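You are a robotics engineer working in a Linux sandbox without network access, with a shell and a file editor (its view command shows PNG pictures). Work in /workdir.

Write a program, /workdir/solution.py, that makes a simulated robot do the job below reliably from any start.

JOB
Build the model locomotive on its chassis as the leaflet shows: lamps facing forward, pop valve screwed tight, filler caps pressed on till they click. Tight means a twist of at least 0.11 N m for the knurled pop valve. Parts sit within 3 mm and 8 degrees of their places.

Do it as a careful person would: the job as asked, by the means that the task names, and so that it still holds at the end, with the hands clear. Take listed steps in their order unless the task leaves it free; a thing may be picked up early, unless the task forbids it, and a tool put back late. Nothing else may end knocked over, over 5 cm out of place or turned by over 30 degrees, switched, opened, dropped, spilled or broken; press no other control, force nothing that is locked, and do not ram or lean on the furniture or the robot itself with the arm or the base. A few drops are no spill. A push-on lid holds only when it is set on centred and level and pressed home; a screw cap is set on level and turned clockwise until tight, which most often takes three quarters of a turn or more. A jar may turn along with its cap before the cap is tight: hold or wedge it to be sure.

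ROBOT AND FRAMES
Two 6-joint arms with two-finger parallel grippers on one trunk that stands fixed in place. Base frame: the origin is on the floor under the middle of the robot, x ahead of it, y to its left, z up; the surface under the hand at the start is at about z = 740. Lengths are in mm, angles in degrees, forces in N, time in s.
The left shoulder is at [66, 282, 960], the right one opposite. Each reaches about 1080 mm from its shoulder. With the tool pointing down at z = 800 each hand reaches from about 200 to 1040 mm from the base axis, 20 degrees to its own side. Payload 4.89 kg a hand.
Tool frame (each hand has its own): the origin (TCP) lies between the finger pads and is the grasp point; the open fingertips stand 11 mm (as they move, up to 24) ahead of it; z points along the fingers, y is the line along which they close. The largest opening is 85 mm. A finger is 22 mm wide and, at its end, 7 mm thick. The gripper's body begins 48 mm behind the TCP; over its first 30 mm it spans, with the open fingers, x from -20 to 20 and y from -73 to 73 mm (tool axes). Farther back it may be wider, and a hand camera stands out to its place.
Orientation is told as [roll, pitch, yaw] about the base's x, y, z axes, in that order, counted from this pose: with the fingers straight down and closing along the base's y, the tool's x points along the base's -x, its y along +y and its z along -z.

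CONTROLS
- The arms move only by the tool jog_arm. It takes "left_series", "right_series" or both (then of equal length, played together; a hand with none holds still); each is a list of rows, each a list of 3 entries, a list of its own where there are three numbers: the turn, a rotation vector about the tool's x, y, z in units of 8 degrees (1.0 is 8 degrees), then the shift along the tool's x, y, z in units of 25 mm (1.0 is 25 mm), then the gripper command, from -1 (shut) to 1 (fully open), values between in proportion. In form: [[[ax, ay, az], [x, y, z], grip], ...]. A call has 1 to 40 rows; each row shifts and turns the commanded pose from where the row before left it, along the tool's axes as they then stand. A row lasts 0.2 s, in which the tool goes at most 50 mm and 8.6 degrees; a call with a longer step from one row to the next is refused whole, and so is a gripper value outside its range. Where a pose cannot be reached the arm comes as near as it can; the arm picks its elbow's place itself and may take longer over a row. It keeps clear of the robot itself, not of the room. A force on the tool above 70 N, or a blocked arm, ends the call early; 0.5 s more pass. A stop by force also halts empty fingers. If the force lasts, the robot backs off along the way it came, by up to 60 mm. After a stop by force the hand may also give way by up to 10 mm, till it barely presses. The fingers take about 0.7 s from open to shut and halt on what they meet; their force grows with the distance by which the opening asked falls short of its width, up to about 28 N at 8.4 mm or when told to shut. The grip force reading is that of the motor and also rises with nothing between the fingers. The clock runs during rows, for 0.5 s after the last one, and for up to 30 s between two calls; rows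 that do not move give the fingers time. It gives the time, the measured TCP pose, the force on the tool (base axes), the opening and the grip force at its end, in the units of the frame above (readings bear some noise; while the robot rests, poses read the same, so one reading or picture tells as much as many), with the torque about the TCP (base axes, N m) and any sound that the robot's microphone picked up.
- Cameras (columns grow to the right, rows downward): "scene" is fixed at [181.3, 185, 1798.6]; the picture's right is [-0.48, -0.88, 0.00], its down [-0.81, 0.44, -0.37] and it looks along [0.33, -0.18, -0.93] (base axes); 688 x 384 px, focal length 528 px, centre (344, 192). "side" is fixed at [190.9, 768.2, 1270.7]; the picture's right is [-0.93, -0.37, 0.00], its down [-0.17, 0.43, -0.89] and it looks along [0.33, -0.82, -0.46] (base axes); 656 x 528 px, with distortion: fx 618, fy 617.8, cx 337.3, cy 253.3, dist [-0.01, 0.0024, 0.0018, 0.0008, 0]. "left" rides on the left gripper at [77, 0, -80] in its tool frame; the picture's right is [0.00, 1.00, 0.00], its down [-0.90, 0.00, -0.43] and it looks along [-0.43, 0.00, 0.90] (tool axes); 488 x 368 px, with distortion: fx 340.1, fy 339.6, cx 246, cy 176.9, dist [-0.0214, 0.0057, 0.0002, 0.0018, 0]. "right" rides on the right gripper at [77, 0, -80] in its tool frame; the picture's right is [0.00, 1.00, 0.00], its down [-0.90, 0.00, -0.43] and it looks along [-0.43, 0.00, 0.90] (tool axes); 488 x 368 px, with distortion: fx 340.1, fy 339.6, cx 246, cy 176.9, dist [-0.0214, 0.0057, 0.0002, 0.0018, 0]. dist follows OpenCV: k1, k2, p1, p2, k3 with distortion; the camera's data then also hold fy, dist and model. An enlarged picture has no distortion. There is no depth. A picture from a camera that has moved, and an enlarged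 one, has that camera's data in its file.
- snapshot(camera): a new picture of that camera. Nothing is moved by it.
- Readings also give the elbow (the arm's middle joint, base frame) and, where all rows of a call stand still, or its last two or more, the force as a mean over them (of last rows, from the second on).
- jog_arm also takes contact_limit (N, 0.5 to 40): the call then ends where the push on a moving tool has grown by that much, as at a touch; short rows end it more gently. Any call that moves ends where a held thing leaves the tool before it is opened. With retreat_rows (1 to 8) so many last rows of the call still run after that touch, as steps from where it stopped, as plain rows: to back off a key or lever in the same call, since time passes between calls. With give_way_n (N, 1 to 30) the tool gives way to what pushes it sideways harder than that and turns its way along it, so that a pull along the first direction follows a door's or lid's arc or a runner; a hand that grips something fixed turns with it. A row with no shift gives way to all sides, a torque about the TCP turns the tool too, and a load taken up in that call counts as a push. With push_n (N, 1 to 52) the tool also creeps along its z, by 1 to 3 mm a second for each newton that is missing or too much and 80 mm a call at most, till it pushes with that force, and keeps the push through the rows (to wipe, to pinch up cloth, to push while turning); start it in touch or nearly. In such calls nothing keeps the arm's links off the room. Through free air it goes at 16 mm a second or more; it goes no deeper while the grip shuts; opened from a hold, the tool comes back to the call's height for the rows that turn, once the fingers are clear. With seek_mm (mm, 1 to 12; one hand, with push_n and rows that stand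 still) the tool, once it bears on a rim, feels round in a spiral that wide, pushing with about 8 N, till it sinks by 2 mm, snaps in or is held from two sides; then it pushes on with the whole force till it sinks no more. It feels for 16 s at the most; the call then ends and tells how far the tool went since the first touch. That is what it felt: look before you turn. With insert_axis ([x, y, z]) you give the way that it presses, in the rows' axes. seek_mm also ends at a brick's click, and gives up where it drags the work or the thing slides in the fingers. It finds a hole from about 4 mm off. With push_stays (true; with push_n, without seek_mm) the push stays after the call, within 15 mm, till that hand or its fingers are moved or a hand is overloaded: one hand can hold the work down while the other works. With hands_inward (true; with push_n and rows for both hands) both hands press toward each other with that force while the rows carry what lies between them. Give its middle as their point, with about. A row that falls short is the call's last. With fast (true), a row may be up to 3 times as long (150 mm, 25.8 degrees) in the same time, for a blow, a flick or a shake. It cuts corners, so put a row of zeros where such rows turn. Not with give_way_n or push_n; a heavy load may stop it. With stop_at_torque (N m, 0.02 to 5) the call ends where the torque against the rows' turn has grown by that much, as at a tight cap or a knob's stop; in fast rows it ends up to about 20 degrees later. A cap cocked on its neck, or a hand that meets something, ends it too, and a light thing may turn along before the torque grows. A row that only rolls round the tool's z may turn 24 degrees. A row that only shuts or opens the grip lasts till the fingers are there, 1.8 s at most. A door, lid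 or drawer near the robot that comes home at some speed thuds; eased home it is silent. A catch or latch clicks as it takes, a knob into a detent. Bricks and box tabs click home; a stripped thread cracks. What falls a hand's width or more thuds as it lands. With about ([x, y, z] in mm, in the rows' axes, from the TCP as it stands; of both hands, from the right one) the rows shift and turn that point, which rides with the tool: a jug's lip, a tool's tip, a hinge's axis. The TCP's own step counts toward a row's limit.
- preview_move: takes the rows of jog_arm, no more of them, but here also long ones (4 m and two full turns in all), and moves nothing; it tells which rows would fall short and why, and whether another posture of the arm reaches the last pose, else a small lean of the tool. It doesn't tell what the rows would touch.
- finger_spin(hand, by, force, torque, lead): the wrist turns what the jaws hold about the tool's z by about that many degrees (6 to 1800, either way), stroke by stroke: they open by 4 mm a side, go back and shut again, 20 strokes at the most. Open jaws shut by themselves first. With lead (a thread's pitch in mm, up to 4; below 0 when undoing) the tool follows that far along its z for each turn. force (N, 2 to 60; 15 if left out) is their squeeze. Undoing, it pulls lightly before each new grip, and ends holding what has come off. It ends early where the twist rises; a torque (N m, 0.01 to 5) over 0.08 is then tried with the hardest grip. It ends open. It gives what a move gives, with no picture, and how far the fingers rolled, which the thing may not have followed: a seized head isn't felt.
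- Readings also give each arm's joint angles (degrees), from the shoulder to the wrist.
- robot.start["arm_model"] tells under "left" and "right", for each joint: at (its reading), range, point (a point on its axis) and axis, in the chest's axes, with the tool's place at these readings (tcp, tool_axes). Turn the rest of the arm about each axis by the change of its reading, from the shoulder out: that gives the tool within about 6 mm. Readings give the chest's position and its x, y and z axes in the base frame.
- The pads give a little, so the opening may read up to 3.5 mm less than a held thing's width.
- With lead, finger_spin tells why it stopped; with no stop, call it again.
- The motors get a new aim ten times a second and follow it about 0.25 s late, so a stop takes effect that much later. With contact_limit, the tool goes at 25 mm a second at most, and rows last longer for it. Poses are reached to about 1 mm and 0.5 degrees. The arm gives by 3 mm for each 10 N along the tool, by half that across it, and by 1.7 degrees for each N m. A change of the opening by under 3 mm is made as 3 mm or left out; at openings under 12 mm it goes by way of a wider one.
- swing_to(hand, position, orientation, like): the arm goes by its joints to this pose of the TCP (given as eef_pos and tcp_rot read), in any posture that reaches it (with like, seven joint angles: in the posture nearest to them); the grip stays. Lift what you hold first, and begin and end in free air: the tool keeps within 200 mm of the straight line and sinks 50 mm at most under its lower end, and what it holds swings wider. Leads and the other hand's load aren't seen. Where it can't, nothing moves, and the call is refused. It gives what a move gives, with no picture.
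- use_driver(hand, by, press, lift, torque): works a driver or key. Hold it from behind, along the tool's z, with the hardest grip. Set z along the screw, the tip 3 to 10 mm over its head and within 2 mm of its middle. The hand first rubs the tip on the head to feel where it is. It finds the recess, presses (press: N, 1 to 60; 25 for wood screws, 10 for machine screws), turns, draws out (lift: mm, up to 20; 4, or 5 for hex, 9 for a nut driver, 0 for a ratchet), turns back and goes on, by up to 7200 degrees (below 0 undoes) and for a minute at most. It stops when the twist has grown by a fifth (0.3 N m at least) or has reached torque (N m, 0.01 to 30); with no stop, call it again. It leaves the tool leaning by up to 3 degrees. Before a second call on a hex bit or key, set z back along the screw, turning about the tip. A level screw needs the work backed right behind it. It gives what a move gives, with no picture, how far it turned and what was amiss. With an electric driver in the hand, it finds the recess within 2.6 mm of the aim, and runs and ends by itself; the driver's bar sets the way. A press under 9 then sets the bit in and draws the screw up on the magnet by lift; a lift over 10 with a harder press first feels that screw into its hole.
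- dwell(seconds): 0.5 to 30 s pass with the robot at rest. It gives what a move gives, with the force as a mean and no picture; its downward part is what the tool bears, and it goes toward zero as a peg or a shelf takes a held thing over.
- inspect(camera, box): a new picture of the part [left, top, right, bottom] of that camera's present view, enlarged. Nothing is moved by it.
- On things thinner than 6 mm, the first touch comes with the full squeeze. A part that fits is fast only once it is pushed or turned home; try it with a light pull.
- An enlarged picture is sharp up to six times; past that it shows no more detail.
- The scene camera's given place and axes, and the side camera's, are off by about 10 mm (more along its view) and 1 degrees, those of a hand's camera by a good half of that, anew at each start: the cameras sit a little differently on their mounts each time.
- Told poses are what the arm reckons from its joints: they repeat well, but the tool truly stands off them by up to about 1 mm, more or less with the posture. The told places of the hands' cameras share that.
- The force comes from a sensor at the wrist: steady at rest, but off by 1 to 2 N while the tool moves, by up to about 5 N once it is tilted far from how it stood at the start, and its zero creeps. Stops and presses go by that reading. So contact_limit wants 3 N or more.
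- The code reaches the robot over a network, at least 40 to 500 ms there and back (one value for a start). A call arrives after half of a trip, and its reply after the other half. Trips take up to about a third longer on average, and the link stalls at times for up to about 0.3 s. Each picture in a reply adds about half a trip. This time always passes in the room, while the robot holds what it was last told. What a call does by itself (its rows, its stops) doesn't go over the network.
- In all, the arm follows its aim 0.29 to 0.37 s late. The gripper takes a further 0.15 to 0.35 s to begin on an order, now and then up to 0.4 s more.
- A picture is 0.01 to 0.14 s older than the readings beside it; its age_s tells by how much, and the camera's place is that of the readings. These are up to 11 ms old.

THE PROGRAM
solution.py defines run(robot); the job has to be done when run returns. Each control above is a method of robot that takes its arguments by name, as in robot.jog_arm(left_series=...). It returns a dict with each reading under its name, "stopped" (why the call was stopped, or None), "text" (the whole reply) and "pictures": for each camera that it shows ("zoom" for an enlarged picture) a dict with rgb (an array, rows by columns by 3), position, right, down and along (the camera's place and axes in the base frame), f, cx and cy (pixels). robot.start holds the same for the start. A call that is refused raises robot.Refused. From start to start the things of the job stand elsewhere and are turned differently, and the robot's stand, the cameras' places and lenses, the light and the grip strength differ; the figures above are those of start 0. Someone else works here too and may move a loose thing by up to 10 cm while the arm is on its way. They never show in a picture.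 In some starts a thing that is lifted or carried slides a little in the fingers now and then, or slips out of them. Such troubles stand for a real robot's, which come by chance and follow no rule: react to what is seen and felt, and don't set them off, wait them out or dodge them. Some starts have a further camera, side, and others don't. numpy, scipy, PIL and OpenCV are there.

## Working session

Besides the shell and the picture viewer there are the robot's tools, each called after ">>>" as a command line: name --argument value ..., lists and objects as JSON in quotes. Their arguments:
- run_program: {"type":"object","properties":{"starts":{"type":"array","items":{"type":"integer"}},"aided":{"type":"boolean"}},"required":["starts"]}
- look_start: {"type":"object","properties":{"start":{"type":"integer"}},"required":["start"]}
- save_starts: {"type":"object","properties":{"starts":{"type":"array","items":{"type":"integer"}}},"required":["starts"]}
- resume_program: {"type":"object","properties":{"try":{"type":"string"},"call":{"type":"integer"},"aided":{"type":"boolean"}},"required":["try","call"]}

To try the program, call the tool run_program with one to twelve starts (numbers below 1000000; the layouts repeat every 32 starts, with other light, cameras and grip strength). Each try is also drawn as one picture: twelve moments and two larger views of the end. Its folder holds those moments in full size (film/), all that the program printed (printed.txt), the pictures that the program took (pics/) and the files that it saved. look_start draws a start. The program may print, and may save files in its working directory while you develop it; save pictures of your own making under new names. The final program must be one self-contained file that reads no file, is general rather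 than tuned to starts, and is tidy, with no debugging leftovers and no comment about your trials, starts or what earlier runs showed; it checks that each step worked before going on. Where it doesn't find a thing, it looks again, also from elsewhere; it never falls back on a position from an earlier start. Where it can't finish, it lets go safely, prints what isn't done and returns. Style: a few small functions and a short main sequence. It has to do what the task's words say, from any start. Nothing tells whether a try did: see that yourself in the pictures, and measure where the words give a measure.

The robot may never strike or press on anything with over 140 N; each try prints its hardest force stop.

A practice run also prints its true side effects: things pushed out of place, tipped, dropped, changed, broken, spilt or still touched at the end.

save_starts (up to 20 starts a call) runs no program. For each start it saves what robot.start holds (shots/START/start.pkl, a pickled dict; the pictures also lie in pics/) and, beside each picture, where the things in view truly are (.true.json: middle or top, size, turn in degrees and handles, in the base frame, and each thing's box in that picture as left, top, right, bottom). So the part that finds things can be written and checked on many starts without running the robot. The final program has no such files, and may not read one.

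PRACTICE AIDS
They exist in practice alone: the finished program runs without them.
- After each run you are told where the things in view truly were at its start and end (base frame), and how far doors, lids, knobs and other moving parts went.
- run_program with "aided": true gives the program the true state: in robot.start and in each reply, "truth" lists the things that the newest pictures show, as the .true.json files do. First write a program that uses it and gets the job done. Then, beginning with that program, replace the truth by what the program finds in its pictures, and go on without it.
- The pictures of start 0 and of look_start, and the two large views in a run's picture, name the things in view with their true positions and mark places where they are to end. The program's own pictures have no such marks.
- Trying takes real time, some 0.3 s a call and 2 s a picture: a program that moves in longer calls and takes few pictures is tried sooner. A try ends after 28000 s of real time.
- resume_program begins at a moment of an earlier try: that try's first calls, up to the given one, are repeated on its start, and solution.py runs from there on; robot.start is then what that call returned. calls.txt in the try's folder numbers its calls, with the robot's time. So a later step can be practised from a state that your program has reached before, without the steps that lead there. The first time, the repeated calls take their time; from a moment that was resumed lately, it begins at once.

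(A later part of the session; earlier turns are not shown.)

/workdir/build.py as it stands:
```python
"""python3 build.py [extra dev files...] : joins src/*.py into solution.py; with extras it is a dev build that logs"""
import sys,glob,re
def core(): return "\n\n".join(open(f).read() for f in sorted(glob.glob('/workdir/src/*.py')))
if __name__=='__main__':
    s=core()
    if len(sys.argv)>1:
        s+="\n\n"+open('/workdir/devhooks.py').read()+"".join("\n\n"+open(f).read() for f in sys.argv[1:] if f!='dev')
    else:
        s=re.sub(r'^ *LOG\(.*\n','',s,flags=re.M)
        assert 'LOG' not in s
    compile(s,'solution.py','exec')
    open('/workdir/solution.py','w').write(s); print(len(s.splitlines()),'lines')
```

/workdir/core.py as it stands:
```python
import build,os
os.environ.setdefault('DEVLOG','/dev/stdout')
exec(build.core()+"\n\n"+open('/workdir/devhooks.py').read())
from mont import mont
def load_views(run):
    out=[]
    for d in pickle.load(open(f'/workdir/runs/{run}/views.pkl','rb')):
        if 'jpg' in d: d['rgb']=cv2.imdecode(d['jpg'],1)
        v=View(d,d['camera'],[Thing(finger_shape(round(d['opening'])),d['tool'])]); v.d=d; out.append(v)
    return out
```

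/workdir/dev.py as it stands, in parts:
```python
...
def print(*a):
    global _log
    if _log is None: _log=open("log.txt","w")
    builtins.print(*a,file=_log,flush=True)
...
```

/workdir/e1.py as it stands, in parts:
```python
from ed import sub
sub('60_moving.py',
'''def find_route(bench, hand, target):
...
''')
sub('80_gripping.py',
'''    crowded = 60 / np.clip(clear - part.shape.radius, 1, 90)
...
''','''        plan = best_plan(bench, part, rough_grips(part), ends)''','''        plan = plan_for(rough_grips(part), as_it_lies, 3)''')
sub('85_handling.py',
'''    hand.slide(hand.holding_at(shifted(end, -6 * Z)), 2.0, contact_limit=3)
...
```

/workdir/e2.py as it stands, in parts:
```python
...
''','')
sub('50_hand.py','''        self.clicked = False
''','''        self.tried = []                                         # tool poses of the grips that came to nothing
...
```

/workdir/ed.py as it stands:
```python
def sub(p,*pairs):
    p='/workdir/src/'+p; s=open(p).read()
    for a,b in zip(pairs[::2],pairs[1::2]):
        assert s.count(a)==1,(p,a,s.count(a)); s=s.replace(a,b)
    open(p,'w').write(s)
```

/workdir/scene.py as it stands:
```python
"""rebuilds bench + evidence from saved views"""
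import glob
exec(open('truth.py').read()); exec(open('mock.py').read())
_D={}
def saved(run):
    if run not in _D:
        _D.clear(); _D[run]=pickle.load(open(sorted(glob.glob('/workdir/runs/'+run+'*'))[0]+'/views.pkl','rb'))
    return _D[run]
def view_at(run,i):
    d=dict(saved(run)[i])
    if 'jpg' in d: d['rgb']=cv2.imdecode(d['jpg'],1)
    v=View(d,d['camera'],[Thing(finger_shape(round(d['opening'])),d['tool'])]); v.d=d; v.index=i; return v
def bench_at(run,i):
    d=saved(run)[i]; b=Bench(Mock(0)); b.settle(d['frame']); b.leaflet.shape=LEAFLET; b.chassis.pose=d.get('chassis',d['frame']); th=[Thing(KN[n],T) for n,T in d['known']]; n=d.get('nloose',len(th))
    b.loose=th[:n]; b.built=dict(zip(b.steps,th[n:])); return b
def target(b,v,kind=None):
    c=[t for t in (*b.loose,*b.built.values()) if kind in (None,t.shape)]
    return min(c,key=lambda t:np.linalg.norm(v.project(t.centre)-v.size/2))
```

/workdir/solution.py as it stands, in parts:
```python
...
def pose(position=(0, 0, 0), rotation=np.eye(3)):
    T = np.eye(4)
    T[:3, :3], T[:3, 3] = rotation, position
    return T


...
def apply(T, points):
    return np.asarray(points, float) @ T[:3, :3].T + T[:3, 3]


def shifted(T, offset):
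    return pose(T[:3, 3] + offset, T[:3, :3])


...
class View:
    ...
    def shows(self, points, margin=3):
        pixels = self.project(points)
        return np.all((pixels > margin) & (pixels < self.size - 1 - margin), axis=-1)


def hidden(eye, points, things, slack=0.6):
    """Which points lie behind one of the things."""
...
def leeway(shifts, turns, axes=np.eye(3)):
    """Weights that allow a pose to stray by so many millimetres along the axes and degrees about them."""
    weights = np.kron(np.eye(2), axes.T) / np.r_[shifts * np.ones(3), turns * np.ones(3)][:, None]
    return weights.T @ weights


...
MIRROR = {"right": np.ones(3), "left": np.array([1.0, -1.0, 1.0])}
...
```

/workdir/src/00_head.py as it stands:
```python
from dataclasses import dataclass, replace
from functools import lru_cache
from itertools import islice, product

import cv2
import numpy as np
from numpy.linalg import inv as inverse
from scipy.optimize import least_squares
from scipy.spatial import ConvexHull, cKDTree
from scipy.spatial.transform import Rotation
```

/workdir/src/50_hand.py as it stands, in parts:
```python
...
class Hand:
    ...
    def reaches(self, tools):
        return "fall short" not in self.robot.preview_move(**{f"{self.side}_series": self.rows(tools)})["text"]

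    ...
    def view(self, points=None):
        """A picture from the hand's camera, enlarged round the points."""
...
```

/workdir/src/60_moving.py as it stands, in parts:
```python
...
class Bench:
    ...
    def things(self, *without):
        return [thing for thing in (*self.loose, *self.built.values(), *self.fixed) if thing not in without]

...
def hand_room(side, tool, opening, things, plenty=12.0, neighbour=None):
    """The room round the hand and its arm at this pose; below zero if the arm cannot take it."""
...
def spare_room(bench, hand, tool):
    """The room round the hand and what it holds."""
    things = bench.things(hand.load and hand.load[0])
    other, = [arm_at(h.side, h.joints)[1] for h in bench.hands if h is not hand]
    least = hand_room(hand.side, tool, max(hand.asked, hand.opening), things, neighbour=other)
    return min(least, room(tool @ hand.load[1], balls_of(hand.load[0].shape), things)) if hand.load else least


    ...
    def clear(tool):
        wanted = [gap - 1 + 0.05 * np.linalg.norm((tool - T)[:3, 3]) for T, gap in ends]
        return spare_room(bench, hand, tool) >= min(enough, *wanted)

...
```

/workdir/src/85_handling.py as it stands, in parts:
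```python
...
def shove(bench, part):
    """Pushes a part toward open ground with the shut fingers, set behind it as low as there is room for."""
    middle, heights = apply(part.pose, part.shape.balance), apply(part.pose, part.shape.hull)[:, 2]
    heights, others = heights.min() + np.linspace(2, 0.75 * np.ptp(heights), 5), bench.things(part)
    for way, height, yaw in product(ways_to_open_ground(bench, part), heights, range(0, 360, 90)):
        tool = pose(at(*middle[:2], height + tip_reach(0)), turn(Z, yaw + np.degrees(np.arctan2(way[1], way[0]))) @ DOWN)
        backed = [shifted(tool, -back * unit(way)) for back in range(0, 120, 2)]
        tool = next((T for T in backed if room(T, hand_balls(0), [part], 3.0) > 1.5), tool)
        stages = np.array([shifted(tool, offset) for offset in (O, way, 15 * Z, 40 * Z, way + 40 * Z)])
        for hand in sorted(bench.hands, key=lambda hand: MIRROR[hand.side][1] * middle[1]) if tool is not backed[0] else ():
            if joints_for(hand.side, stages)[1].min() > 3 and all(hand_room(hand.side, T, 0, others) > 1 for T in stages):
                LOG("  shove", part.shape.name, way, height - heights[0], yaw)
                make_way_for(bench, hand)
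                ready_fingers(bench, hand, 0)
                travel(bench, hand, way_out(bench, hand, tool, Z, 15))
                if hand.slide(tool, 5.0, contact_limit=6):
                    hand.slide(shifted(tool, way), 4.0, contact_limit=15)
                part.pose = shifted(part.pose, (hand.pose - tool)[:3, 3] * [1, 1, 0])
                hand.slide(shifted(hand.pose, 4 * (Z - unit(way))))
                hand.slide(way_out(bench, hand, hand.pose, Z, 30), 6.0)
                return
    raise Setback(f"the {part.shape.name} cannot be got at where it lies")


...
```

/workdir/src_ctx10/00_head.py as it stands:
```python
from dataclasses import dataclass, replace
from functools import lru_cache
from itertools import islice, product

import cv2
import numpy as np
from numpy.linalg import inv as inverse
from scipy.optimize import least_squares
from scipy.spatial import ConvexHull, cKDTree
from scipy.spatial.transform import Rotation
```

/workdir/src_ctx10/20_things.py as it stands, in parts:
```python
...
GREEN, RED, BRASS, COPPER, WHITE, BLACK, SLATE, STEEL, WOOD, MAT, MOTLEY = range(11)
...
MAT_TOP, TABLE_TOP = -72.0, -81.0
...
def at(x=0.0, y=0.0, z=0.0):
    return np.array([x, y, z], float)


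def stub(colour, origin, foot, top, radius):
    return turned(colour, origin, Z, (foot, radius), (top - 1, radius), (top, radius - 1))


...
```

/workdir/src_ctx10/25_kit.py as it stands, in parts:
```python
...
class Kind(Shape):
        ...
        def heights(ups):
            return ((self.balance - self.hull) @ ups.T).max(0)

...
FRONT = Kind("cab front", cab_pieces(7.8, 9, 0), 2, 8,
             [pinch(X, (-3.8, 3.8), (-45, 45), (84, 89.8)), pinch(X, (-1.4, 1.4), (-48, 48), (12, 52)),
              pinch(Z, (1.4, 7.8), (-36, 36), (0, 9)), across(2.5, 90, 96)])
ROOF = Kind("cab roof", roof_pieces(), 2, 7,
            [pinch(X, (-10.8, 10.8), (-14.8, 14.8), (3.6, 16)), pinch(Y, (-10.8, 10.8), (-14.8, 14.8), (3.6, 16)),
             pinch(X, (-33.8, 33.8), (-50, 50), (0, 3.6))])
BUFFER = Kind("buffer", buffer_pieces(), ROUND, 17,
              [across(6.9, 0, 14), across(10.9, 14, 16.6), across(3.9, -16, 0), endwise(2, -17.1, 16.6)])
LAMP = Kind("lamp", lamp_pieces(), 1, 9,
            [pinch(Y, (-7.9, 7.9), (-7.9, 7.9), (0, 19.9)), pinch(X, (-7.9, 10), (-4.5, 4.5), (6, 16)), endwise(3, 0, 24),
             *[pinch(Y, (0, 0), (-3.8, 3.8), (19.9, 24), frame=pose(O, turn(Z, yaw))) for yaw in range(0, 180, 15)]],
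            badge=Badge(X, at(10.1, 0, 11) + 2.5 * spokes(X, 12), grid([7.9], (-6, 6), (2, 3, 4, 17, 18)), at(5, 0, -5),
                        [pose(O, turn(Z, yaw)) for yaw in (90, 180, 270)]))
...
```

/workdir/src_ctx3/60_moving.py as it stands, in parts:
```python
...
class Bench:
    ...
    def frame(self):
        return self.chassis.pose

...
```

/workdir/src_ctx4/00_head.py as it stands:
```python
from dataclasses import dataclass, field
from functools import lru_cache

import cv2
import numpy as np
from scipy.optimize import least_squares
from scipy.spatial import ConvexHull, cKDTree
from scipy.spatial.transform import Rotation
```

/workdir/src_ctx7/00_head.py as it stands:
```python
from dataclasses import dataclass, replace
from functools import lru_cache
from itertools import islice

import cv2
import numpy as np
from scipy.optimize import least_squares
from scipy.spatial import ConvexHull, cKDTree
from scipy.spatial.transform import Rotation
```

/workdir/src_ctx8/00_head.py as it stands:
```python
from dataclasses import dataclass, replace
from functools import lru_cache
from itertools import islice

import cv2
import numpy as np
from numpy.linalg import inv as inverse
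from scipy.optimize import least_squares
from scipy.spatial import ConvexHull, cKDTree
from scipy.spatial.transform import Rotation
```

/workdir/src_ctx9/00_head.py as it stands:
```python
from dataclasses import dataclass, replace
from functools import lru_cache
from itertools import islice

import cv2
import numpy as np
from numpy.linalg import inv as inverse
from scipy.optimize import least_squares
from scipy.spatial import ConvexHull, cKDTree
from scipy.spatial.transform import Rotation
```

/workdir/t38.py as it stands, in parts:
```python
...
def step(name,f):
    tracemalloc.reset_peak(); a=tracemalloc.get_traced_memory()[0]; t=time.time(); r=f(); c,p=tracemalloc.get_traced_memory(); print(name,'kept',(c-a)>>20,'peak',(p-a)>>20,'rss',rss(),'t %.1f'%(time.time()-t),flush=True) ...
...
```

```bash
cd /workdir; cat src/25_kit.py src/72_finding.py
```

```text
@dataclass
class Badge:
    """The round mark that tells one side of a part from those that look much like it."""
    facing: np.ndarray
    inside: np.ndarray      # points within the mark
    beside: np.ndarray      # points next to it
    weights: np.ndarray     # bring the difference of their tones to about 1
    mixups: list            # motions that put those other sides in its place


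class Kind(Shape):
    """A kind of part. It goes on along its own -z by `depth`, and looks the same `turns` times round that axis.

    The last `proud` millimetres take pressing or screwing."""

    def __init__(self, name, pieces, turns, depth, pinches, proud=0.0, badge=None):
        super().__init__(pieces)
        self.name, self.depth, self.pinches, self.proud, self.badge = name, depth, pinches, proud, badge
        self.twins = np.array([pose(O, turn(Z, 360 * k / turns)) for k in range(turns)])
        points = grid(*[spaced(middle - half, middle + half, half / 14) for middle, half in zip(self.centre, self.half)])
        inside = self.distance(points) < 0
        self.balance, self.weight = points[inside].mean(0), inside.mean() * np.prod(2 * self.half) * 2.5e-5
        self.rests = self.resting_poses()

    def resting_poses(self):
        """The ways that the part can lie on level ground, with its centre over the origin."""
        def heights(ups):
            return ((self.balance - self.hull) @ ups.T).max(0)

        ups, found = -ConvexHull(self.hull).equations[:, :3], []
        if len(self.twins) == ROUND:
            ups = np.c_[np.hypot(ups[:, 0], ups[:, 1]), 0 * ups[:, 1], ups[:, 2]]
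        for up in ups[np.argsort(heights(ups))]:
            if all(angle_between(self.twins[:, :3, :3] @ up, rest[2, :3]).min() > 25 for rest in found):
                R = aligning(up, Z)
                if heights(unit(Z + 0.2 * spokes(Z, 12)) @ R).min() > heights(up) - 0.06:
                    found.append(pose(-(R @ self.centre) * [1, 1, 0] - (self.hull @ up).min() * Z, R))
        return np.array(found)


def pinch(axis, *spans, frame=pose()):
    """A way to grip: the axis that the fingers close along and the spans of the faces that they meet, in some frame."""
    return axis, spans, frame


def across(radius, low, high):
    return pinch(Y, (0, 0), (-radius, radius), (low, high))


def endwise(radius, low, high):
    return pinch(Z, (-radius, radius), (-radius, radius), (low, high))


ROUND = 24
CHASSIS = Shape(chassis_pieces())
STAND = Shape([piece for y in (-36, 36) for piece in stub(WOOD, at(0, y), -2, 7, 2.4)])       # holds the cab front up
TANK = Kind("side tank", tank_pieces(), 2, 8,
            [pinch(Y, (-36, 36), (-11.8, 11.8), (0, 29.8)), pinch(Z, (8, 47), (-11.8, 11.8), (0, 29.8)),
             pinch(X, (-4.5, 4.5), (0, 0), (30, 35))],
            badge=Badge(Z, 36 * Z + 3.4 * spokes(Z, 12), grid((-15, -11, 11, 15), (-6, 0, 6), [29.8]), at(2, 0, -2),
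                        [pose(29.8 * Z, turn(X, 180))]))
CAP = Kind("filler cap", cap_pieces(), ROUND, 6, [across(8, 0, 10.5), endwise(4, 0, 13)], proud=2.0)
BOILER = Kind("boiler", boiler_pieces(), 1, 8,
              [pinch(X, (-31, 28.9), (0, 0), (59, 67)), pinch(Z, (-16, 6), (0, 0), (0, 57.9)),
               *[pinch(Y, (-50, 50), (-23.9, 23.9), (0, 0), frame=pose(34 * Z, turn(X, roll)))
                 for roll in range(-60, 61, 20)]])
SMOKEBOX = Kind("smokebox", smokebox_pieces(), 1, 8,
                [pinch(Y, (-19.8, 19.8), (-27, 27), (34, 34)), pinch(X, (-19.8, 19.8), (-18, 18), (16, 54))],
                badge=Badge(X, at(19.8, 0, 34) + 6 * spokes(X, 12), at(19.8, 0, 34) + 15 * spokes(X, 12), at(-1, -1, -1),
                            [pose(O, turn(Z, 180))]))
CHIMNEY = Kind("chimney", chimney_pieces(), ROUND, 12, [across(8.8, 5, 36), across(11.5, 40, 42), endwise(7, 0, 46)])
DOME = Kind("dome", dome_pieces(), ROUND, 13, [across(14, 0, 17), endwise(2, 0, 31)])
VALVE = Kind("pop valve", valve_pieces(), ROUND, 9, [across(9.9, 0, 10.7), across(7.1, 26.3, 27.8), endwise(5, 0, 27.8)],
             proud=4.5)
DOOR = Kind("smokebox door", door_pieces(), ROUND, 20,
            [across(6.5, 8.6, 18.7), across(23.9, 0, 4.1), across(9.5, -19, 0), endwise(4.5, -20, 18.7)])
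GAS = Kind("gas tank", gas_pieces(), ROUND, 8, [across(11, 0, 36), endwise(2.5, 0, 45)])
BUNKER = Kind("coal bunker", cab_pieces(10.7, 35, 7.2), 1, 8,
              [pinch(X, (3.4, 11), (-45, 45), (84, 89.8)), pinch(X, (-10.7, 10.7), (-48, 48), (0, 35)),
               pinch(Z, (-10.7, 5.8), (-36, 36), (0, 35)), pinch(Y, (7.2, 7.2), (-2.5, 2.5), (90, 96))])
FRONT = Kind("cab front", cab_pieces(7.8, 9, 0), 2, 8,
             [pinch(X, (-3.8, 3.8), (-45, 45), (84, 89.8)), pinch(X, (-1.4, 1.4), (-48, 48), (12, 52)),
              pinch(Z, (1.4, 7.8), (-36, 36), (0, 9)), across(2.5, 90, 96)])
ROOF = Kind("cab roof", roof_pieces(), 2, 7,
            [pinch(X, (-10.8, 10.8), (-14.8, 14.8), (3.6, 16)), pinch(Y, (-10.8, 10.8), (-14.8, 14.8), (3.6, 16)),
             pinch(X, (-33.8, 33.8), (-50, 50), (0, 3.6))])
BUFFER = Kind("buffer", buffer_pieces(), ROUND, 17,
              [across(6.9, 0, 14), across(10.9, 14, 16.6), across(3.9, -16, 0), endwise(2, -17.1, 16.6)])
LAMP = Kind("lamp", lamp_pieces(), 1, 9,
            [pinch(Y, (-7.9, 7.9), (-7.9, 7.9), (0, 19.9)), pinch(X, (-7.9, 10), (-4.5, 4.5), (6, 16)), endwise(3, 0, 24),
             *[pinch(Y, (0, 0), (-3.8, 3.8), (19.9, 24), frame=pose(O, turn(Z, yaw))) for yaw in range(0, 180, 15)]],
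            badge=Badge(X, at(10.1, 0, 11) + 2.5 * spokes(X, 12), grid([7.9], (-6, 6), (2, 3, 4, 17, 18)), at(5, 0, -5),
                        [pose(O, turn(Z, yaw)) for yaw in (90, 180, 270)]))


@dataclass(eq=False)
class Step:
    """A part and its place in the locomotive's frame."""
    kind: Kind
    place: np.ndarray


def leaflet_steps():
    places = [(TANK, 0, 39, 0.6), (TANK, 0, -39, 0.6), (CAP, 0, 39, 30.6), (CAP, 0, -39, 30.6), (BOILER, 5, 0, 0.6),
              (SMOKEBOX, 81, 0, 0.6), (CHIMNEY, 81, 0, 62.4), (DOME, 27, 0, 59.7), (VALVE, -22, 0, 59.7),
              (DOOR, 101, 0, 34.3), (GAS, -83, 0, 0.6), (BUNKER, -111, 0, 0.6), (FRONT, -60, 0, 0.6), (ROOF, -82, 0, 90.6),
              (BUFFER, 122, 32, -13.8), (BUFFER, 122, -32, -13.8), (LAMP, 111, 41, 0.6), (LAMP, 111, -41, 0.6)]
    return [Step(kind, pose(position, turn(Y, 90 * (kind in (DOOR, BUFFER))))) for kind, *position in places]
# ---------------------------------------------------------------- keeping track of the loose parts

LARGEST_FIRST = [BOILER, BUNKER, FRONT, ROOF, TANK, SMOKEBOX, DOOR, GAS, DOME, CHIMNEY, VALVE, BUFFER, LAMP, CAP]
IN_HOLDER = pose(at(228.5, -50.5, -44), turn(Y, 90))            # where the smokebox door is kept


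@dataclass
class Sighting:
    part: Thing
    support: float          # the share of its edges that the pictures bear out
    match: float            # how well its colours agree, up to 1
    front: float            # how clearly its badge shows, up to 1; below zero if that side is seen to be blank
    merit: float

    @property
    def likely(self):
        return self.support > (0.45 if self.match > 0.1 else 0.55)


def badge_side(part):
    """The direction that the part's badge faces; straight down if it has none."""
    return part.pose[:3, :3] @ part.shape.badge.facing if part.shape.badge else -Z


def badge_seen(part, views, others):
    """From 1 where the part's badge stands out to -1 where it is lacking; 0 if no picture shows that side."""
    verdicts, badge = [], part.shape.badge
    for view in views if badge else ():
        spots = [apply(part.pose, points) for points in (badge.inside, badge.beside)]
        spots = [points[view.shows(points) & ~hidden(view.eye, points, [part, *others, *view.riders])] for points in spots]
        if angle_between(view.eye - part.centre, badge_side(part)) < 72 and min(map(len, spots)) > 4:
            inside, beside = (np.median(view.tones[tuple(view.project(points).round().astype(int).T[::-1])], 0)
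                              for points in spots)
            verdicts.append(np.clip(2 * (inside - beside) @ badge.weights - 1, -1, 1))
    return np.mean(verdicts or [0.0])


def sighting(bench, kind, T, evidence, others):
    """Fits a part to the pictures from a first guess and rates the result."""
    centre = apply(T, kind.centre)
    evidence = [e for e in evidence if e.view.shows(centre, -kind.radius * e.view.scale(centre))]
    views = [e.view for e in evidence]
    others = [other for other in others if other.distance(centre[None])[0] < kind.radius + 100]
    part = Thing(kind, fit_edges(kind, T, views, others))
    support, count = edge_support(kind, part.pose, views, others)
    if any(other.shape is kind and np.linalg.norm(other.centre - part.centre) < kind.half.min() for other in others):
        support = 0.0                   # that is the other one of the pair
    gain, area, seen = exact_gain(part, evidence)
    match, spaces = gain / max(area, 1) / SURE, gaps(part.pose, balls_of(kind), others)
    astray = max(spaces.min(), -spaces[balls_of(kind)[:, 2] >= 0].min())       # afloat, or sunk into something
    belief = (0.1 + np.exp(-(max(astray - 1.5, 0) / 5) ** 2)) * (1.0 if part.pose[2, 2] > 0.9 else 0.85)
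    front = badge_seen(part, views, others)
    merit = max(match + 0.2, 0.05) * support ** 2 * belief * 2 ** front * area * count ** 0.5 / seen ** 1.5
    return Sighting(part, support, match, front, merit)


def turned_round(part, evidence, floor, rng):
    """Other ways in which the part might lie at the same place: flipped about its middle, or at rest on any side."""
    kind, foot = part.shape, at(*part.centre[:2], floor(part.centre))
    flips = part.pose @ pose(kind.centre) @ poses(O, Rotation.create_group("O").as_matrix()) @ pose(-kind.centre)
    groups = [flips, *[np.array([pose(foot, turn(Z, yaw)) @ rest for yaw in range(0, 360, 15)]) for rest in kind.rests]]
    gains = [quick_gains(kind, group, evidence) for group in groups]
    enough = 0.6 * max(each.max() for each in gains)
    return [*refined(kind, np.concatenate(groups), evidence, floor, rng, 3),
            *[T for group, each in zip(groups, gains) if each.max() > enough
              for T in distinct(kind, group[each > enough], each[each > enough], 5 if group is flips else 1, 0.5)]]


def locate(bench, kind, evidence, hints=(), without=None, search=True, duds=()):
    """The best sighting of such a part at the hinted places or among what the pictures leave unexplained, or None."""
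    others, rng = bench.things(without), bench.rng
    hints = [*hints, *[bench.frame @ IN_HOLDER] * (kind is DOOR)]

    def best_of(places, *rivals):
        return max([*rivals, *[sighting(bench, kind, T, evidence, others) for T in places]], key=lambda s: s.merit)

    def hopeful(places):
        places = np.reshape(places, (-1, 4, 4))
        for dud in duds:
            places = places[np.linalg.norm(places[:, :3, 3] - dud.centre, axis=1) > kind.radius + 30]
        return places

    colours = np.flatnonzero(np.bincount(kind.skin[:, 6].astype(int)) > 0.17 * len(kind.skin)) if search else []
    places = hopeful([*hints, *[T for colour in colours for T in first_guesses(kind, colour, evidence, rng, 2500)]])
    if not len(places):
        return None
    best = best_of([*hopeful(hints), *refined(kind, places, evidence, bench.floor, rng, 3)] if search else hints[:1])
    if search:
        best = best_of(turned_round(best.part, evidence, bench.floor, rng), best)
    if kind.badge:
        best = best_of(best.part.pose @ kind.badge.mixups, best)
    for _ in range(5):
        if best.merit > 0 and best.support < 0.62:
            best = best_of([nudged(best.part.pose, rng.normal(size=6) * [3, 3, 1.5, 4, 4, 4], best.part.centre)], best)
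    return best


def enter_parts(bench, kinds, evidence, hints=()):
    """Adds the missing parts that the pictures show to the loose ones, the clearest cases first."""
    hints, duds = list(hints), list(bench.duds)
    for needed in (0.66, 0.55, 0, 0, 0, 0, 0):
        for kind in kinds:
            while bench.missing(kind):
                found = locate(bench, kind, evidence, [part.pose for part in hints if part.shape is kind],
                               duds=[part for part in duds if part.shape is kind and not needed])
                LOG("  survey", needed, kind.name, *([found.support, found.match, P6(inverse(bench.frame) @ found.part.pose).round()] if found else []))
                if found and found.likely and found.support < needed:
                    hints.append(found.part)
                elif found and not found.likely and not needed:
                    duds.append(found.part)
                if not found or not found.likely or found.support < needed:
                    break
                bench.loose.append(found.part)
                for each in evidence:
                    each.add(found.part)


def place_leaflet(bench, evidence):
    """The leaflet stands where it best covers what does not look like the table's top."""
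    def cover(T):
        total = 0.0
        for e in evidence:
            pixels = np.flatnonzero(e.expected == WOOD)[::23]
            covered = Thing(LEAFLET, T).hits(e.view.eye, e.rays[pixels])[0] < e.depths[pixels]
            total += np.sum(e.gains(MOTLEY, pixels[covered]) - SURE / 2)
        return total

    T = bench.frame @ LEAFLET_FOOT
    for axis, most, step in ((0, 200, 10), (1, 48, 4), (0, 10, 2)):
        T = max((shifted(T, way * bench.frame[:3, axis]) for way in range(-most, most + 1, step)), key=cover)
    LOG("  leaflet", P6(inverse(bench.frame) @ T))
    bench.leaflet.shape, bench.leaflet.pose = LEAFLET, T
    for e in evidence:
        e.add(bench.leaflet)


def survey(bench):
    """Looks over the whole table, never twice from the same places, and finds all loose parts anew."""
    evidence = []
    for hand in sorted(bench.hands, key=lambda hand: is_parked(hand)):
        for x, y in STATIONS + bench.rng.uniform(-1, 1, (len(STATIONS), 2)) * (50 if bench.loose else 0):
            spot = apply(bench.frame, at(MIRROR[hand.side][1] * x, y, MAT_TOP + 5))
            views = overlook(bench, call_up(bench, hand), spot, face=bench.frame[:3, :3] @ at(0, y / 500, 1))
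            evidence += [Evidence(view, bench.things(bench.leaflet, *bench.loose), hand.cast) for view in views]
    place_leaflet(bench, evidence)
    earlier, bench.loose = bench.loose, []
    enter_parts(bench, LARGEST_FIRST, evidence, earlier)


def has_moved(bench, part, views):
    """Whether the pictures show the part's place plainly and do not bear it out there."""
    others = bench.things(part)
    T = fit_edges(part.shape, part.pose, views, others, (1.2, 0.7, 0.4), leeway(1.5, 2))
    support, count = edge_support(part.shape, T, views, others)
    LOG(*["  moved?", part.shape.name, support, count] * int(count > 0 and support < 0.55))
    return count > 40 and support < 0.5


def look_around(bench, part):
    """Searches for a lost part round the place where it was last known to be, and for those that it may have shifted."""
    if not bench.missing(part.shape):
        return
    spot, views = at(*part.centre[:2], bench.floor(part.centre) + 5), []
    hand = hand_for(bench, spot)
    for _ in range(2):
        views += overlook(bench, hand, spot, views[:1])
    shifted_too = [other for other in bench.loose if has_moved(bench, other, views)]
    bench.loose = [other for other in bench.loose if other not in shifted_too]
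    evidence = [Evidence(view, bench.things(), hand.cast) for view in views]
    sought = [part, *shifted_too]
    enter_parts(bench, [kind for kind in LARGEST_FIRST if any(each.shape is kind for each in sought)], evidence, sought)
    bench.loose += [other for other in shifted_too if bench.missing(other.shape)]


def examine(bench, part, search=True):
    """Looks closely at a part from two sides or more and corrects its pose; tells whether it is there."""
    hand, kind, evidence = hand_for(bench, part.centre), part.shape, []
    for count in range(1, 6):
        face = badge_side(part) if evidence and -0.5 < badge_side(part)[2] < 0.9 else None
        view = next_view(bench, hand, part, [each.view for each in evidence], face=face)
        evidence.append(Evidence(view, bench.things(part), hand.cast))
        if count == 1:
            continue
        found = locate(bench, kind, evidence, [part.pose], part, search)
        LOG("  examined", kind.name, hand.side, view.index, *([found.support, found.match, found.front, P6(inverse(part.pose) @ found.part.pose).round(1)] if found else []))
        if not found or not found.likely:
            if not found or found.support < 0.25 or count > 2:
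                break
            continue
        part.pose = found.part.pose
        whole = [each.view for each in evidence if each.view.shows(apply(part.pose, kind.hull)).all()]
        if len(whole) > 1 and (found.front > 0.3 or badge_side(part)[2] < -0.5 or count > 3):
            return True
    bench.duds += [part] * search
    return False


def find_part(bench, kind, near):
    """The nearest loose part of this kind, just examined."""
    for count in range(8):
        while bench.lost:
            look_around(bench, bench.lost.pop())
        if count == 4:
            bench.duds.clear()
        if bench.missing(kind):
            survey(bench)
        parts = [part for part in bench.loose if part.shape is kind]
        if parts:
            part = min(parts, key=lambda part: np.linalg.norm(part.centre - near))
            if examine(bench, part):
                return part
            bench.lose(part)
    raise DeadEnd(f"no {kind.name} was found")
```

```bash
cd /workdir; export OMP_NUM_THREADS=1 OPENBLAS_NUM_THREADS=1 DEVLOG=/tmp/x.log; python3 - <<'E'
s=open('src/00_head.py').read()
open('src/00_head.py','w').write('''"""Builds the model locomotive on its chassis, step by step as the leaflet shows.

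The chassis and the parts are found by fitting their shapes to pictures from the hands' cameras. Each part is gripped,
turned over first if need be, set on its pegs by sight and touch, and looked at again before the next step begins.
Poses are 4 x 4 matrices in the robot's base frame, lengths are in mm and angles in degrees.
"""

'''+s)
E
python3 build.py; awk 'length>122{print FILENAME": "FNR": "length": "$0}' solution.py | cut -c1-190; grep -n -i -E "#.*(trial|start [0-9]|earlier run|debug|todo)" solution.py; grep -c "print(" solution.py
```

```text
2342 lines
solution.py: 315: 125:               + box(GREEN, (middle - 3.8, middle + 3.8), (-48.9, 48.9), (84, 89.8)) + stub(STEEL, at(middle), 89.8, 97, 2.5))
solution.py: 457: 123:               (DOOR, 101, 0, 34.3), (GAS, -83, 0, 0.6), (BUNKER, -111, 0, 0.6), (FRONT, -60, 0, 0.6), (ROOF, -82, 0, 90.6),
solution.py: 982: 125:         picture = self.robot.inspect(camera=self.side, box=np.r_[low, high].round().astype(int).tolist())["pictures"]["zoom"]
solution.py: 1211: 126:         smooth = np.abs(np.diff(joints, axis=0)).max(initial=0) < 20 and margins.min() >= min(0, margins[[0, -1]].min() - 0.5)
solution.py: 1243: 124:         return all(hand_room(hand.side, tool, width, bench.things()) > 5 for width in np.linspace(hand.opening, opening, 6))
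solution.py: 1246: 123:         tools = [shifted(hand.pose, way * direction) for way in range(10, 130, 10) for direction in (-hand.pose[:3, 2], Z)]
solution.py: 1418: 123:         spots = [points[view.shows(points) & ~hidden(view.eye, points, [part, *others, *view.riders])] for points in spots]
solution.py: 1806: 124:         found += [(tilted[k], 0.8 + (heights[k] - heights[0]) / 20) for k in (2, 4, 6) if all(np.diff(heights[:k + 3]) > 0)]
solution.py: 1825: 135:     return [thing for thing in bench.things(part) if apply(thing.pose, thing.shape.hull)[:, 2].max() > bench.frame[2, 3] + MAT_TOP + 1]
solution.py: 1968: 124:         return sum(min(spare_room(bench, hand, shifted(hand.pose, far * direction)), 2.5) for far in (3, 7, 12, 18, 26, 40))
solution.py: 2003: 123:     """Stands up the bunker that lies on its face, rolling it over its lower edge by its top stub; tells whether it did."""
solution.py: 2036: 124:         return sum(space.mean() + 2 * min(space.min(), 0) for space in spaces) + way @ inward / 800 + 2 * bench.rng.random()
solution.py: 2050: 124:         for hand in sorted(bench.hands, key=lambda hand: MIRROR[hand.side][1] * middle[1]) if tool is not backed[0] else ():
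solution.py: 2117: 125:     others, reaches, prior = bench.things(chassis), (8, 6, 4, 2.5, 1.5, 1, 0.6, 0.4), leeway([10, 10, 0.01], [0.01, 0.01, 3])
solution.py: 2233: 123:     near = [part for part in bench.loose if part.shape is step.kind and np.linalg.norm(part.centre - supposed.centre) < 15]
6
```

```bash
cd /workdir; export OMP_NUM_THREADS=1 OPENBLAS_NUM_THREADS=1 DEVLOG=/tmp/x.log; python3 - <<'E'
from ed import sub
sub('20_things.py','''(84, 89.8)) + stub(STEEL, at(middle), 89.8, 97, 2.5))''','''(84, 89.8))
              + stub(STEEL, at(middle), 89.8, 97, 2.5))''')
sub('25_kit.py','''(FRONT, -60, 0, 0.6), (ROOF, -82, 0, 90.6),
              (BUFFER, 122, 32, -13.8), (BUFFER, 122, -32, -13.8), (LAMP, 111, 41, 0.6), (LAMP, 111, -41, 0.6)]''','''(FRONT, -60, 0, 0.6),
              (ROOF, -82, 0, 90.6), (BUFFER, 122, 32, -13.8), (BUFFER, 122, -32, -13.8),
              (LAMP, 111, 41, 0.6), (LAMP, 111, -41, 0.6)]''')
sub('50_hand.py','''        picture = self.robot.inspect(camera=self.side, box=np.r_[low, high].round().astype(int).tolist())["pictures"]["zoom"]
''','''        corners = np.r_[low, high].round().astype(int).tolist()
        picture = self.robot.inspect(camera=self.side, box=corners)["pictures"]["zoom"]
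''')
sub('60_moving.py','''        smooth = np.abs(np.diff(joints, axis=0)).max(initial=0) < 20 and margins.min() >= min(0, margins[[0, -1]].min() - 0.5)
        if (smooth and all(clear(tools[k]) for k in sorted(range(1, len(tools)), key=lambda k: k * 0.618 % 1))
                and hand.reaches(tools[::-(len(tools) // 40 + 1)][::-1])):
''','''        smooth = np.abs(np.diff(joints, axis=0)).max(initial=0) < 20
        if (smooth and margins.min() >= min(0, margins[[0, -1]].min() - 0.5)
                and all(clear(tools[k]) for k in sorted(range(1, len(tools)), key=lambda k: k * 0.618 % 1))
                and hand.reaches(tools[::-(len(tools) // 40 + 1)][::-1])):
''',
'''        return all(hand_room(hand.side, tool, width, bench.things()) > 5 for width in np.linspace(hand.opening, opening, 6))
''','''        sweep = np.linspace(hand.opening, opening, 6)
        return all(hand_room(hand.side, tool, width, bench.things()) > 5 for width in sweep)
''',
'''        tools = [shifted(hand.pose, way * direction) for way in range(10, 130, 10) for direction in (-hand.pose[:3, 2], Z)]
''','''        tools = [shifted(hand.pose, far * way) for far in range(10, 130, 10) for way in (-hand.pose[:3, 2], Z)]
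''')
sub('72_finding.py','''        spots = [points[view.shows(points) & ~hidden(view.eye, points, [part, *others, *view.riders])] for points in spots]
''','''        screens = [part, *others, *view.riders]
        spots = [points[view.shows(points) & ~hidden(view.eye, points, screens)] for points in spots]
''')
sub('80_gripping.py','''        found += [(tilted[k], 0.8 + (heights[k] - heights[0]) / 20) for k in (2, 4, 6) if all(np.diff(heights[:k + 3]) > 0)]
''','''        found += [(tilted[k], 0.8 + (heights[k] - heights[0]) / 20)
                  for k in (2, 4, 6) if all(np.diff(heights[:k + 3]) > 0)]
''',
'''    return [thing for thing in bench.things(part) if apply(thing.pose, thing.shape.hull)[:, 2].max() > bench.frame[2, 3] + MAT_TOP + 1]
''','''    mat = bench.frame[2, 3] + MAT_TOP
    return [thing for thing in bench.things(part) if apply(thing.pose, thing.shape.hull)[:, 2].max() > mat + 1]
''')
sub('85_handling.py','''        return sum(min(spare_room(bench, hand, shifted(hand.pose, far * direction)), 2.5) for far in (3, 7, 12, 18, 26, 40))
''','''        tools = [shifted(hand.pose, far * direction) for far in (3, 7, 12, 18, 26, 40)]
        return sum(min(spare_room(bench, hand, tool), 2.5) for tool in tools)
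''',
'''    """Stands up the bunker that lies on its face, rolling it over its lower edge by its top stub; tells whether it did."""''',
'''    """Stands up a bunker that lies on its face, rolling it over its lower edge by its stub; tells whether it did."""''',
'''        return sum(space.mean() + 2 * min(space.min(), 0) for space in spaces) + way @ inward / 800 + 2 * bench.rng.random()
''','''        roominess = sum(space.mean() + 2 * min(space.min(), 0) for space in spaces)
        return roominess + way @ inward / 800 + 2 * bench.rng.random()
''',
'''        for hand in sorted(bench.hands, key=lambda hand: MIRROR[hand.side][1] * middle[1]) if tool is not backed[0] else ():
''','''        for hand in hands if tool is not backed[0] else ():
''',
'''    for way, height, yaw in product(''','''    hands = sorted(bench.hands, key=lambda hand: MIRROR[hand.side][1] * middle[1])
    for way, height, yaw in product(''')
sub('90_building.py','''    others, reaches, prior = bench.things(chassis), (8, 6, 4, 2.5, 1.5, 1, 0.6, 0.4), leeway([10, 10, 0.01], [0.01, 0.01, 3])
''','''    others, reaches = bench.things(chassis), (8, 6, 4, 2.5, 1.5, 1, 0.6, 0.4)
    prior = leeway([10, 10, 0.01], [0.01, 0.01, 3])
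''',
'''    near = [part for part in bench.loose if part.shape is step.kind and np.linalg.norm(part.centre - supposed.centre) < 15]
''','''    near = [part for part in bench.loose
            if part.shape is step.kind and np.linalg.norm(part.centre - supposed.centre) < 15]
''')
E
python3 build.py; awk 'length>120{print FNR": "length": "$0}' solution.py | cut -c1-190; cat sim.py | head -40
```

```text
2355 lines
345: 122:     blocks = [(WOOD, (205.5, 227.5), (-66.5, -34.5), (MAT_TOP, -28)), (WOOD, (173, 193), (-177.5, -97.5), (MAT_TOP, -40)),
372: 121:         points = grid(*[spaced(middle - half, middle + half, half / 14) for middle, half in zip(self.centre, self.half)])
421: 121:                 badge=Badge(X, at(19.8, 0, 34) + 6 * spokes(X, 12), at(19.8, 0, 34) + 15 * spokes(X, 12), at(-1, -1, -1),
425: 121: VALVE = Kind("pop valve", valve_pieces(), ROUND, 9, [across(9.9, 0, 10.7), across(7.1, 26.3, 27.8), endwise(5, 0, 27.8)],
442: 122:             [pinch(Y, (-7.9, 7.9), (-7.9, 7.9), (0, 19.9)), pinch(X, (-7.9, 10), (-4.5, 4.5), (6, 16)), endwise(3, 0, 24),
610: 121:     return cv2.blur(view.tones, (3, 3))[::2, ::2] @ np.array([[1 / 3, 1, 0], [1 / 3, -1, 1], [1 / 3, 0, -1]], np.float32)
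699: 122:             shown = areas[(np.einsum("ni,nij->nj", e.view.eye - centres[near], places[near, :3, :3]) @ sides.T).argmax(1)]
841: 121:     balls += [(end - 15 * across, 48), (end + 70 * across, 45), (cuff - (WRIST + 15) * link, 48), (cuff - 55 * link, 45)]
1030: 121:         self.frame, self.chassis, self.leaflet = frame, Thing(CHASSIS, frame), Thing(LEAFLET_RANGE, frame @ LEAFLET_FOOT)
1121: 121:         tools += between(tools[-1], pose(start[:3, 3] + share * (end[:3, 3] - start[:3, 3]), turned_to), step * 1.2, 8.0)
1289: 121:     """Goes to where the thing is in plain sight: from another side than in the earlier views, or facing a side of it."""
1299: 121:     for tool in islice((tool for tool in tools[np.argsort(cost)] if hand_room(hand.side, tool, OPEN, things) >= 12), 12):
1364: 122:             pixels = view.middle + (view.project(apply(undone @ chassis_at(x), points)) - view.middle) * (1 + x[10] / 100)
1551: 121:     """Searches for a lost part round the place where it was last known to be, and for those that it may have shifted."""
1643: 122:     costs = (3 / (spreads + 1) + (4 + kind.weight) / (np.maximum(bites.max(1), 0) + 0.5) + np.abs(shares @ x - aside) / 20
1805: 122:     """Poses, a little raised or tilted at most, from which a part drops into this rest, each with a cost for the drop."""
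1846: 122:     clear = np.min([gaps(pose(height * Z), np.c_[spots, np.zeros(len(spots))], standing, 200.0) for height in (5, 50)], 0)
1874: 122:             options += sorted([(left + np.min(taking + costs), T) for T, costs in ways], key=lambda option: option[0])[:4]
1916: 121:         hand.slide(shifted(hand.pose, (kind.depth + 4) * start[:3, 2]), 4.0)          # out of the hole that it sticks in
1939: 122:     """Looks how the part sits in the fingers, for it may have slid. The greater the slide, the clearer it has to show."""
1952: 121:         fits += [fit_edges(part.shape, nudged(part.pose, np.r_[way * sinking, angle * axes[:, 1]], pads), [view], others,
2043: 121:         spaces = [gaps(shifted(part.pose, share * way + 3 * Z), balls_of(part.shape), standing_things(bench, part), 30.0)
2057: 121:         tool = pose(at(*middle[:2], height + tip_reach(0)), turn(Z, yaw + np.degrees(np.arctan2(way[1], way[0]))) @ DOWN)
2062: 122:             if joints_for(hand.side, stages)[1].min() > 3 and all(hand_room(hand.side, T, 0, others) > 1 for T in stages):
2138: 121:     """Sets the held part on its place, feeling for it if need be, until it has sunk on to its pegs as far as it will."""
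"""planning statistics on random scenes, with ideal sight and physics"""
import core,sys
from core import *
exec(open('scene.py').read())
G=core.__dict__
class Dummy:
    index=0
    def __init__(s,h): s.eye=(h.pose@h.mount)[:3,3]
Hand.view=lambda s,p=None: Dummy(s)
def examine_(bench,part,search=True):
    hand=hand_for(bench,part.centre); vs=[]
    for k in range(2): vs.append(next_view(bench,hand,part,vs,face=badge_side(part) if vs and -.5<badge_side(part)[2]<.9 else None))
    return True
G['examine']=examine_; G['last_look']=lambda b,h,p: pose(); G['check_grip']=lambda b,h: None; G['find_seat']=lambda b,h,s: b.seat(s); G['survey']=lambda b: None; G['look_at_chassis']=lambda b: None
_sf=Hand.set_fingers
W=[0]
def sf(s,o):
    s.robot._r.held[s.side]=W[0] if o==0 else 0; W[0]=0; _sf(s,o)
Hand.set_fingers=sf
_g=grasp; COSTS=[]
def g_(b,plan,part):
    COSTS.append((part.shape.name,round(float(plan.cost),1),int(plan.opening-plan.width<5)))
    hand=plan.hand; old=Hand.set_fingers
    def sf2(s,o):
        if o==0: W[0]=plan.width
        old(s,o)
    Hand.set_fingers=sf2
    try: return _g(b,plan,part)
    finally: Hand.set_fingers=old
G['grasp']=g_
_sd=set_down
def sd_(b,hand,end):
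    part=hand.load[0]; kind=part.shape
    carry_over(b,hand,end,Z,4); hand.slide(hand.holding_at(end),5.); let_go(b,hand)
    up=end[2,:3]; best=None
    for rest in kind.rests:
        for T,c in releases(kind,rest):
            for tw in kind.twins:
                a=angle_between((T@tw)[2,:3],up)+c*.01
                if best is None or a<best[0]: best=a,rest@tw
```

```bash
cd /workdir; export OMP_NUM_THREADS=1 OPENBLAS_NUM_THREADS=1 DEVLOG=/tmp/x.log; python3 build.py dev; timeout 500 python3 sim.py 1 2>&1 | tail -4 | cut -c1-400
```

```text
2434 lines
--- scene 1 [580. -30. 821.   0.   0. -90.]
   160s grasps 24 costly [('filler cap', 6.0, 0), ('filler cap', 4.2, 0)]
```

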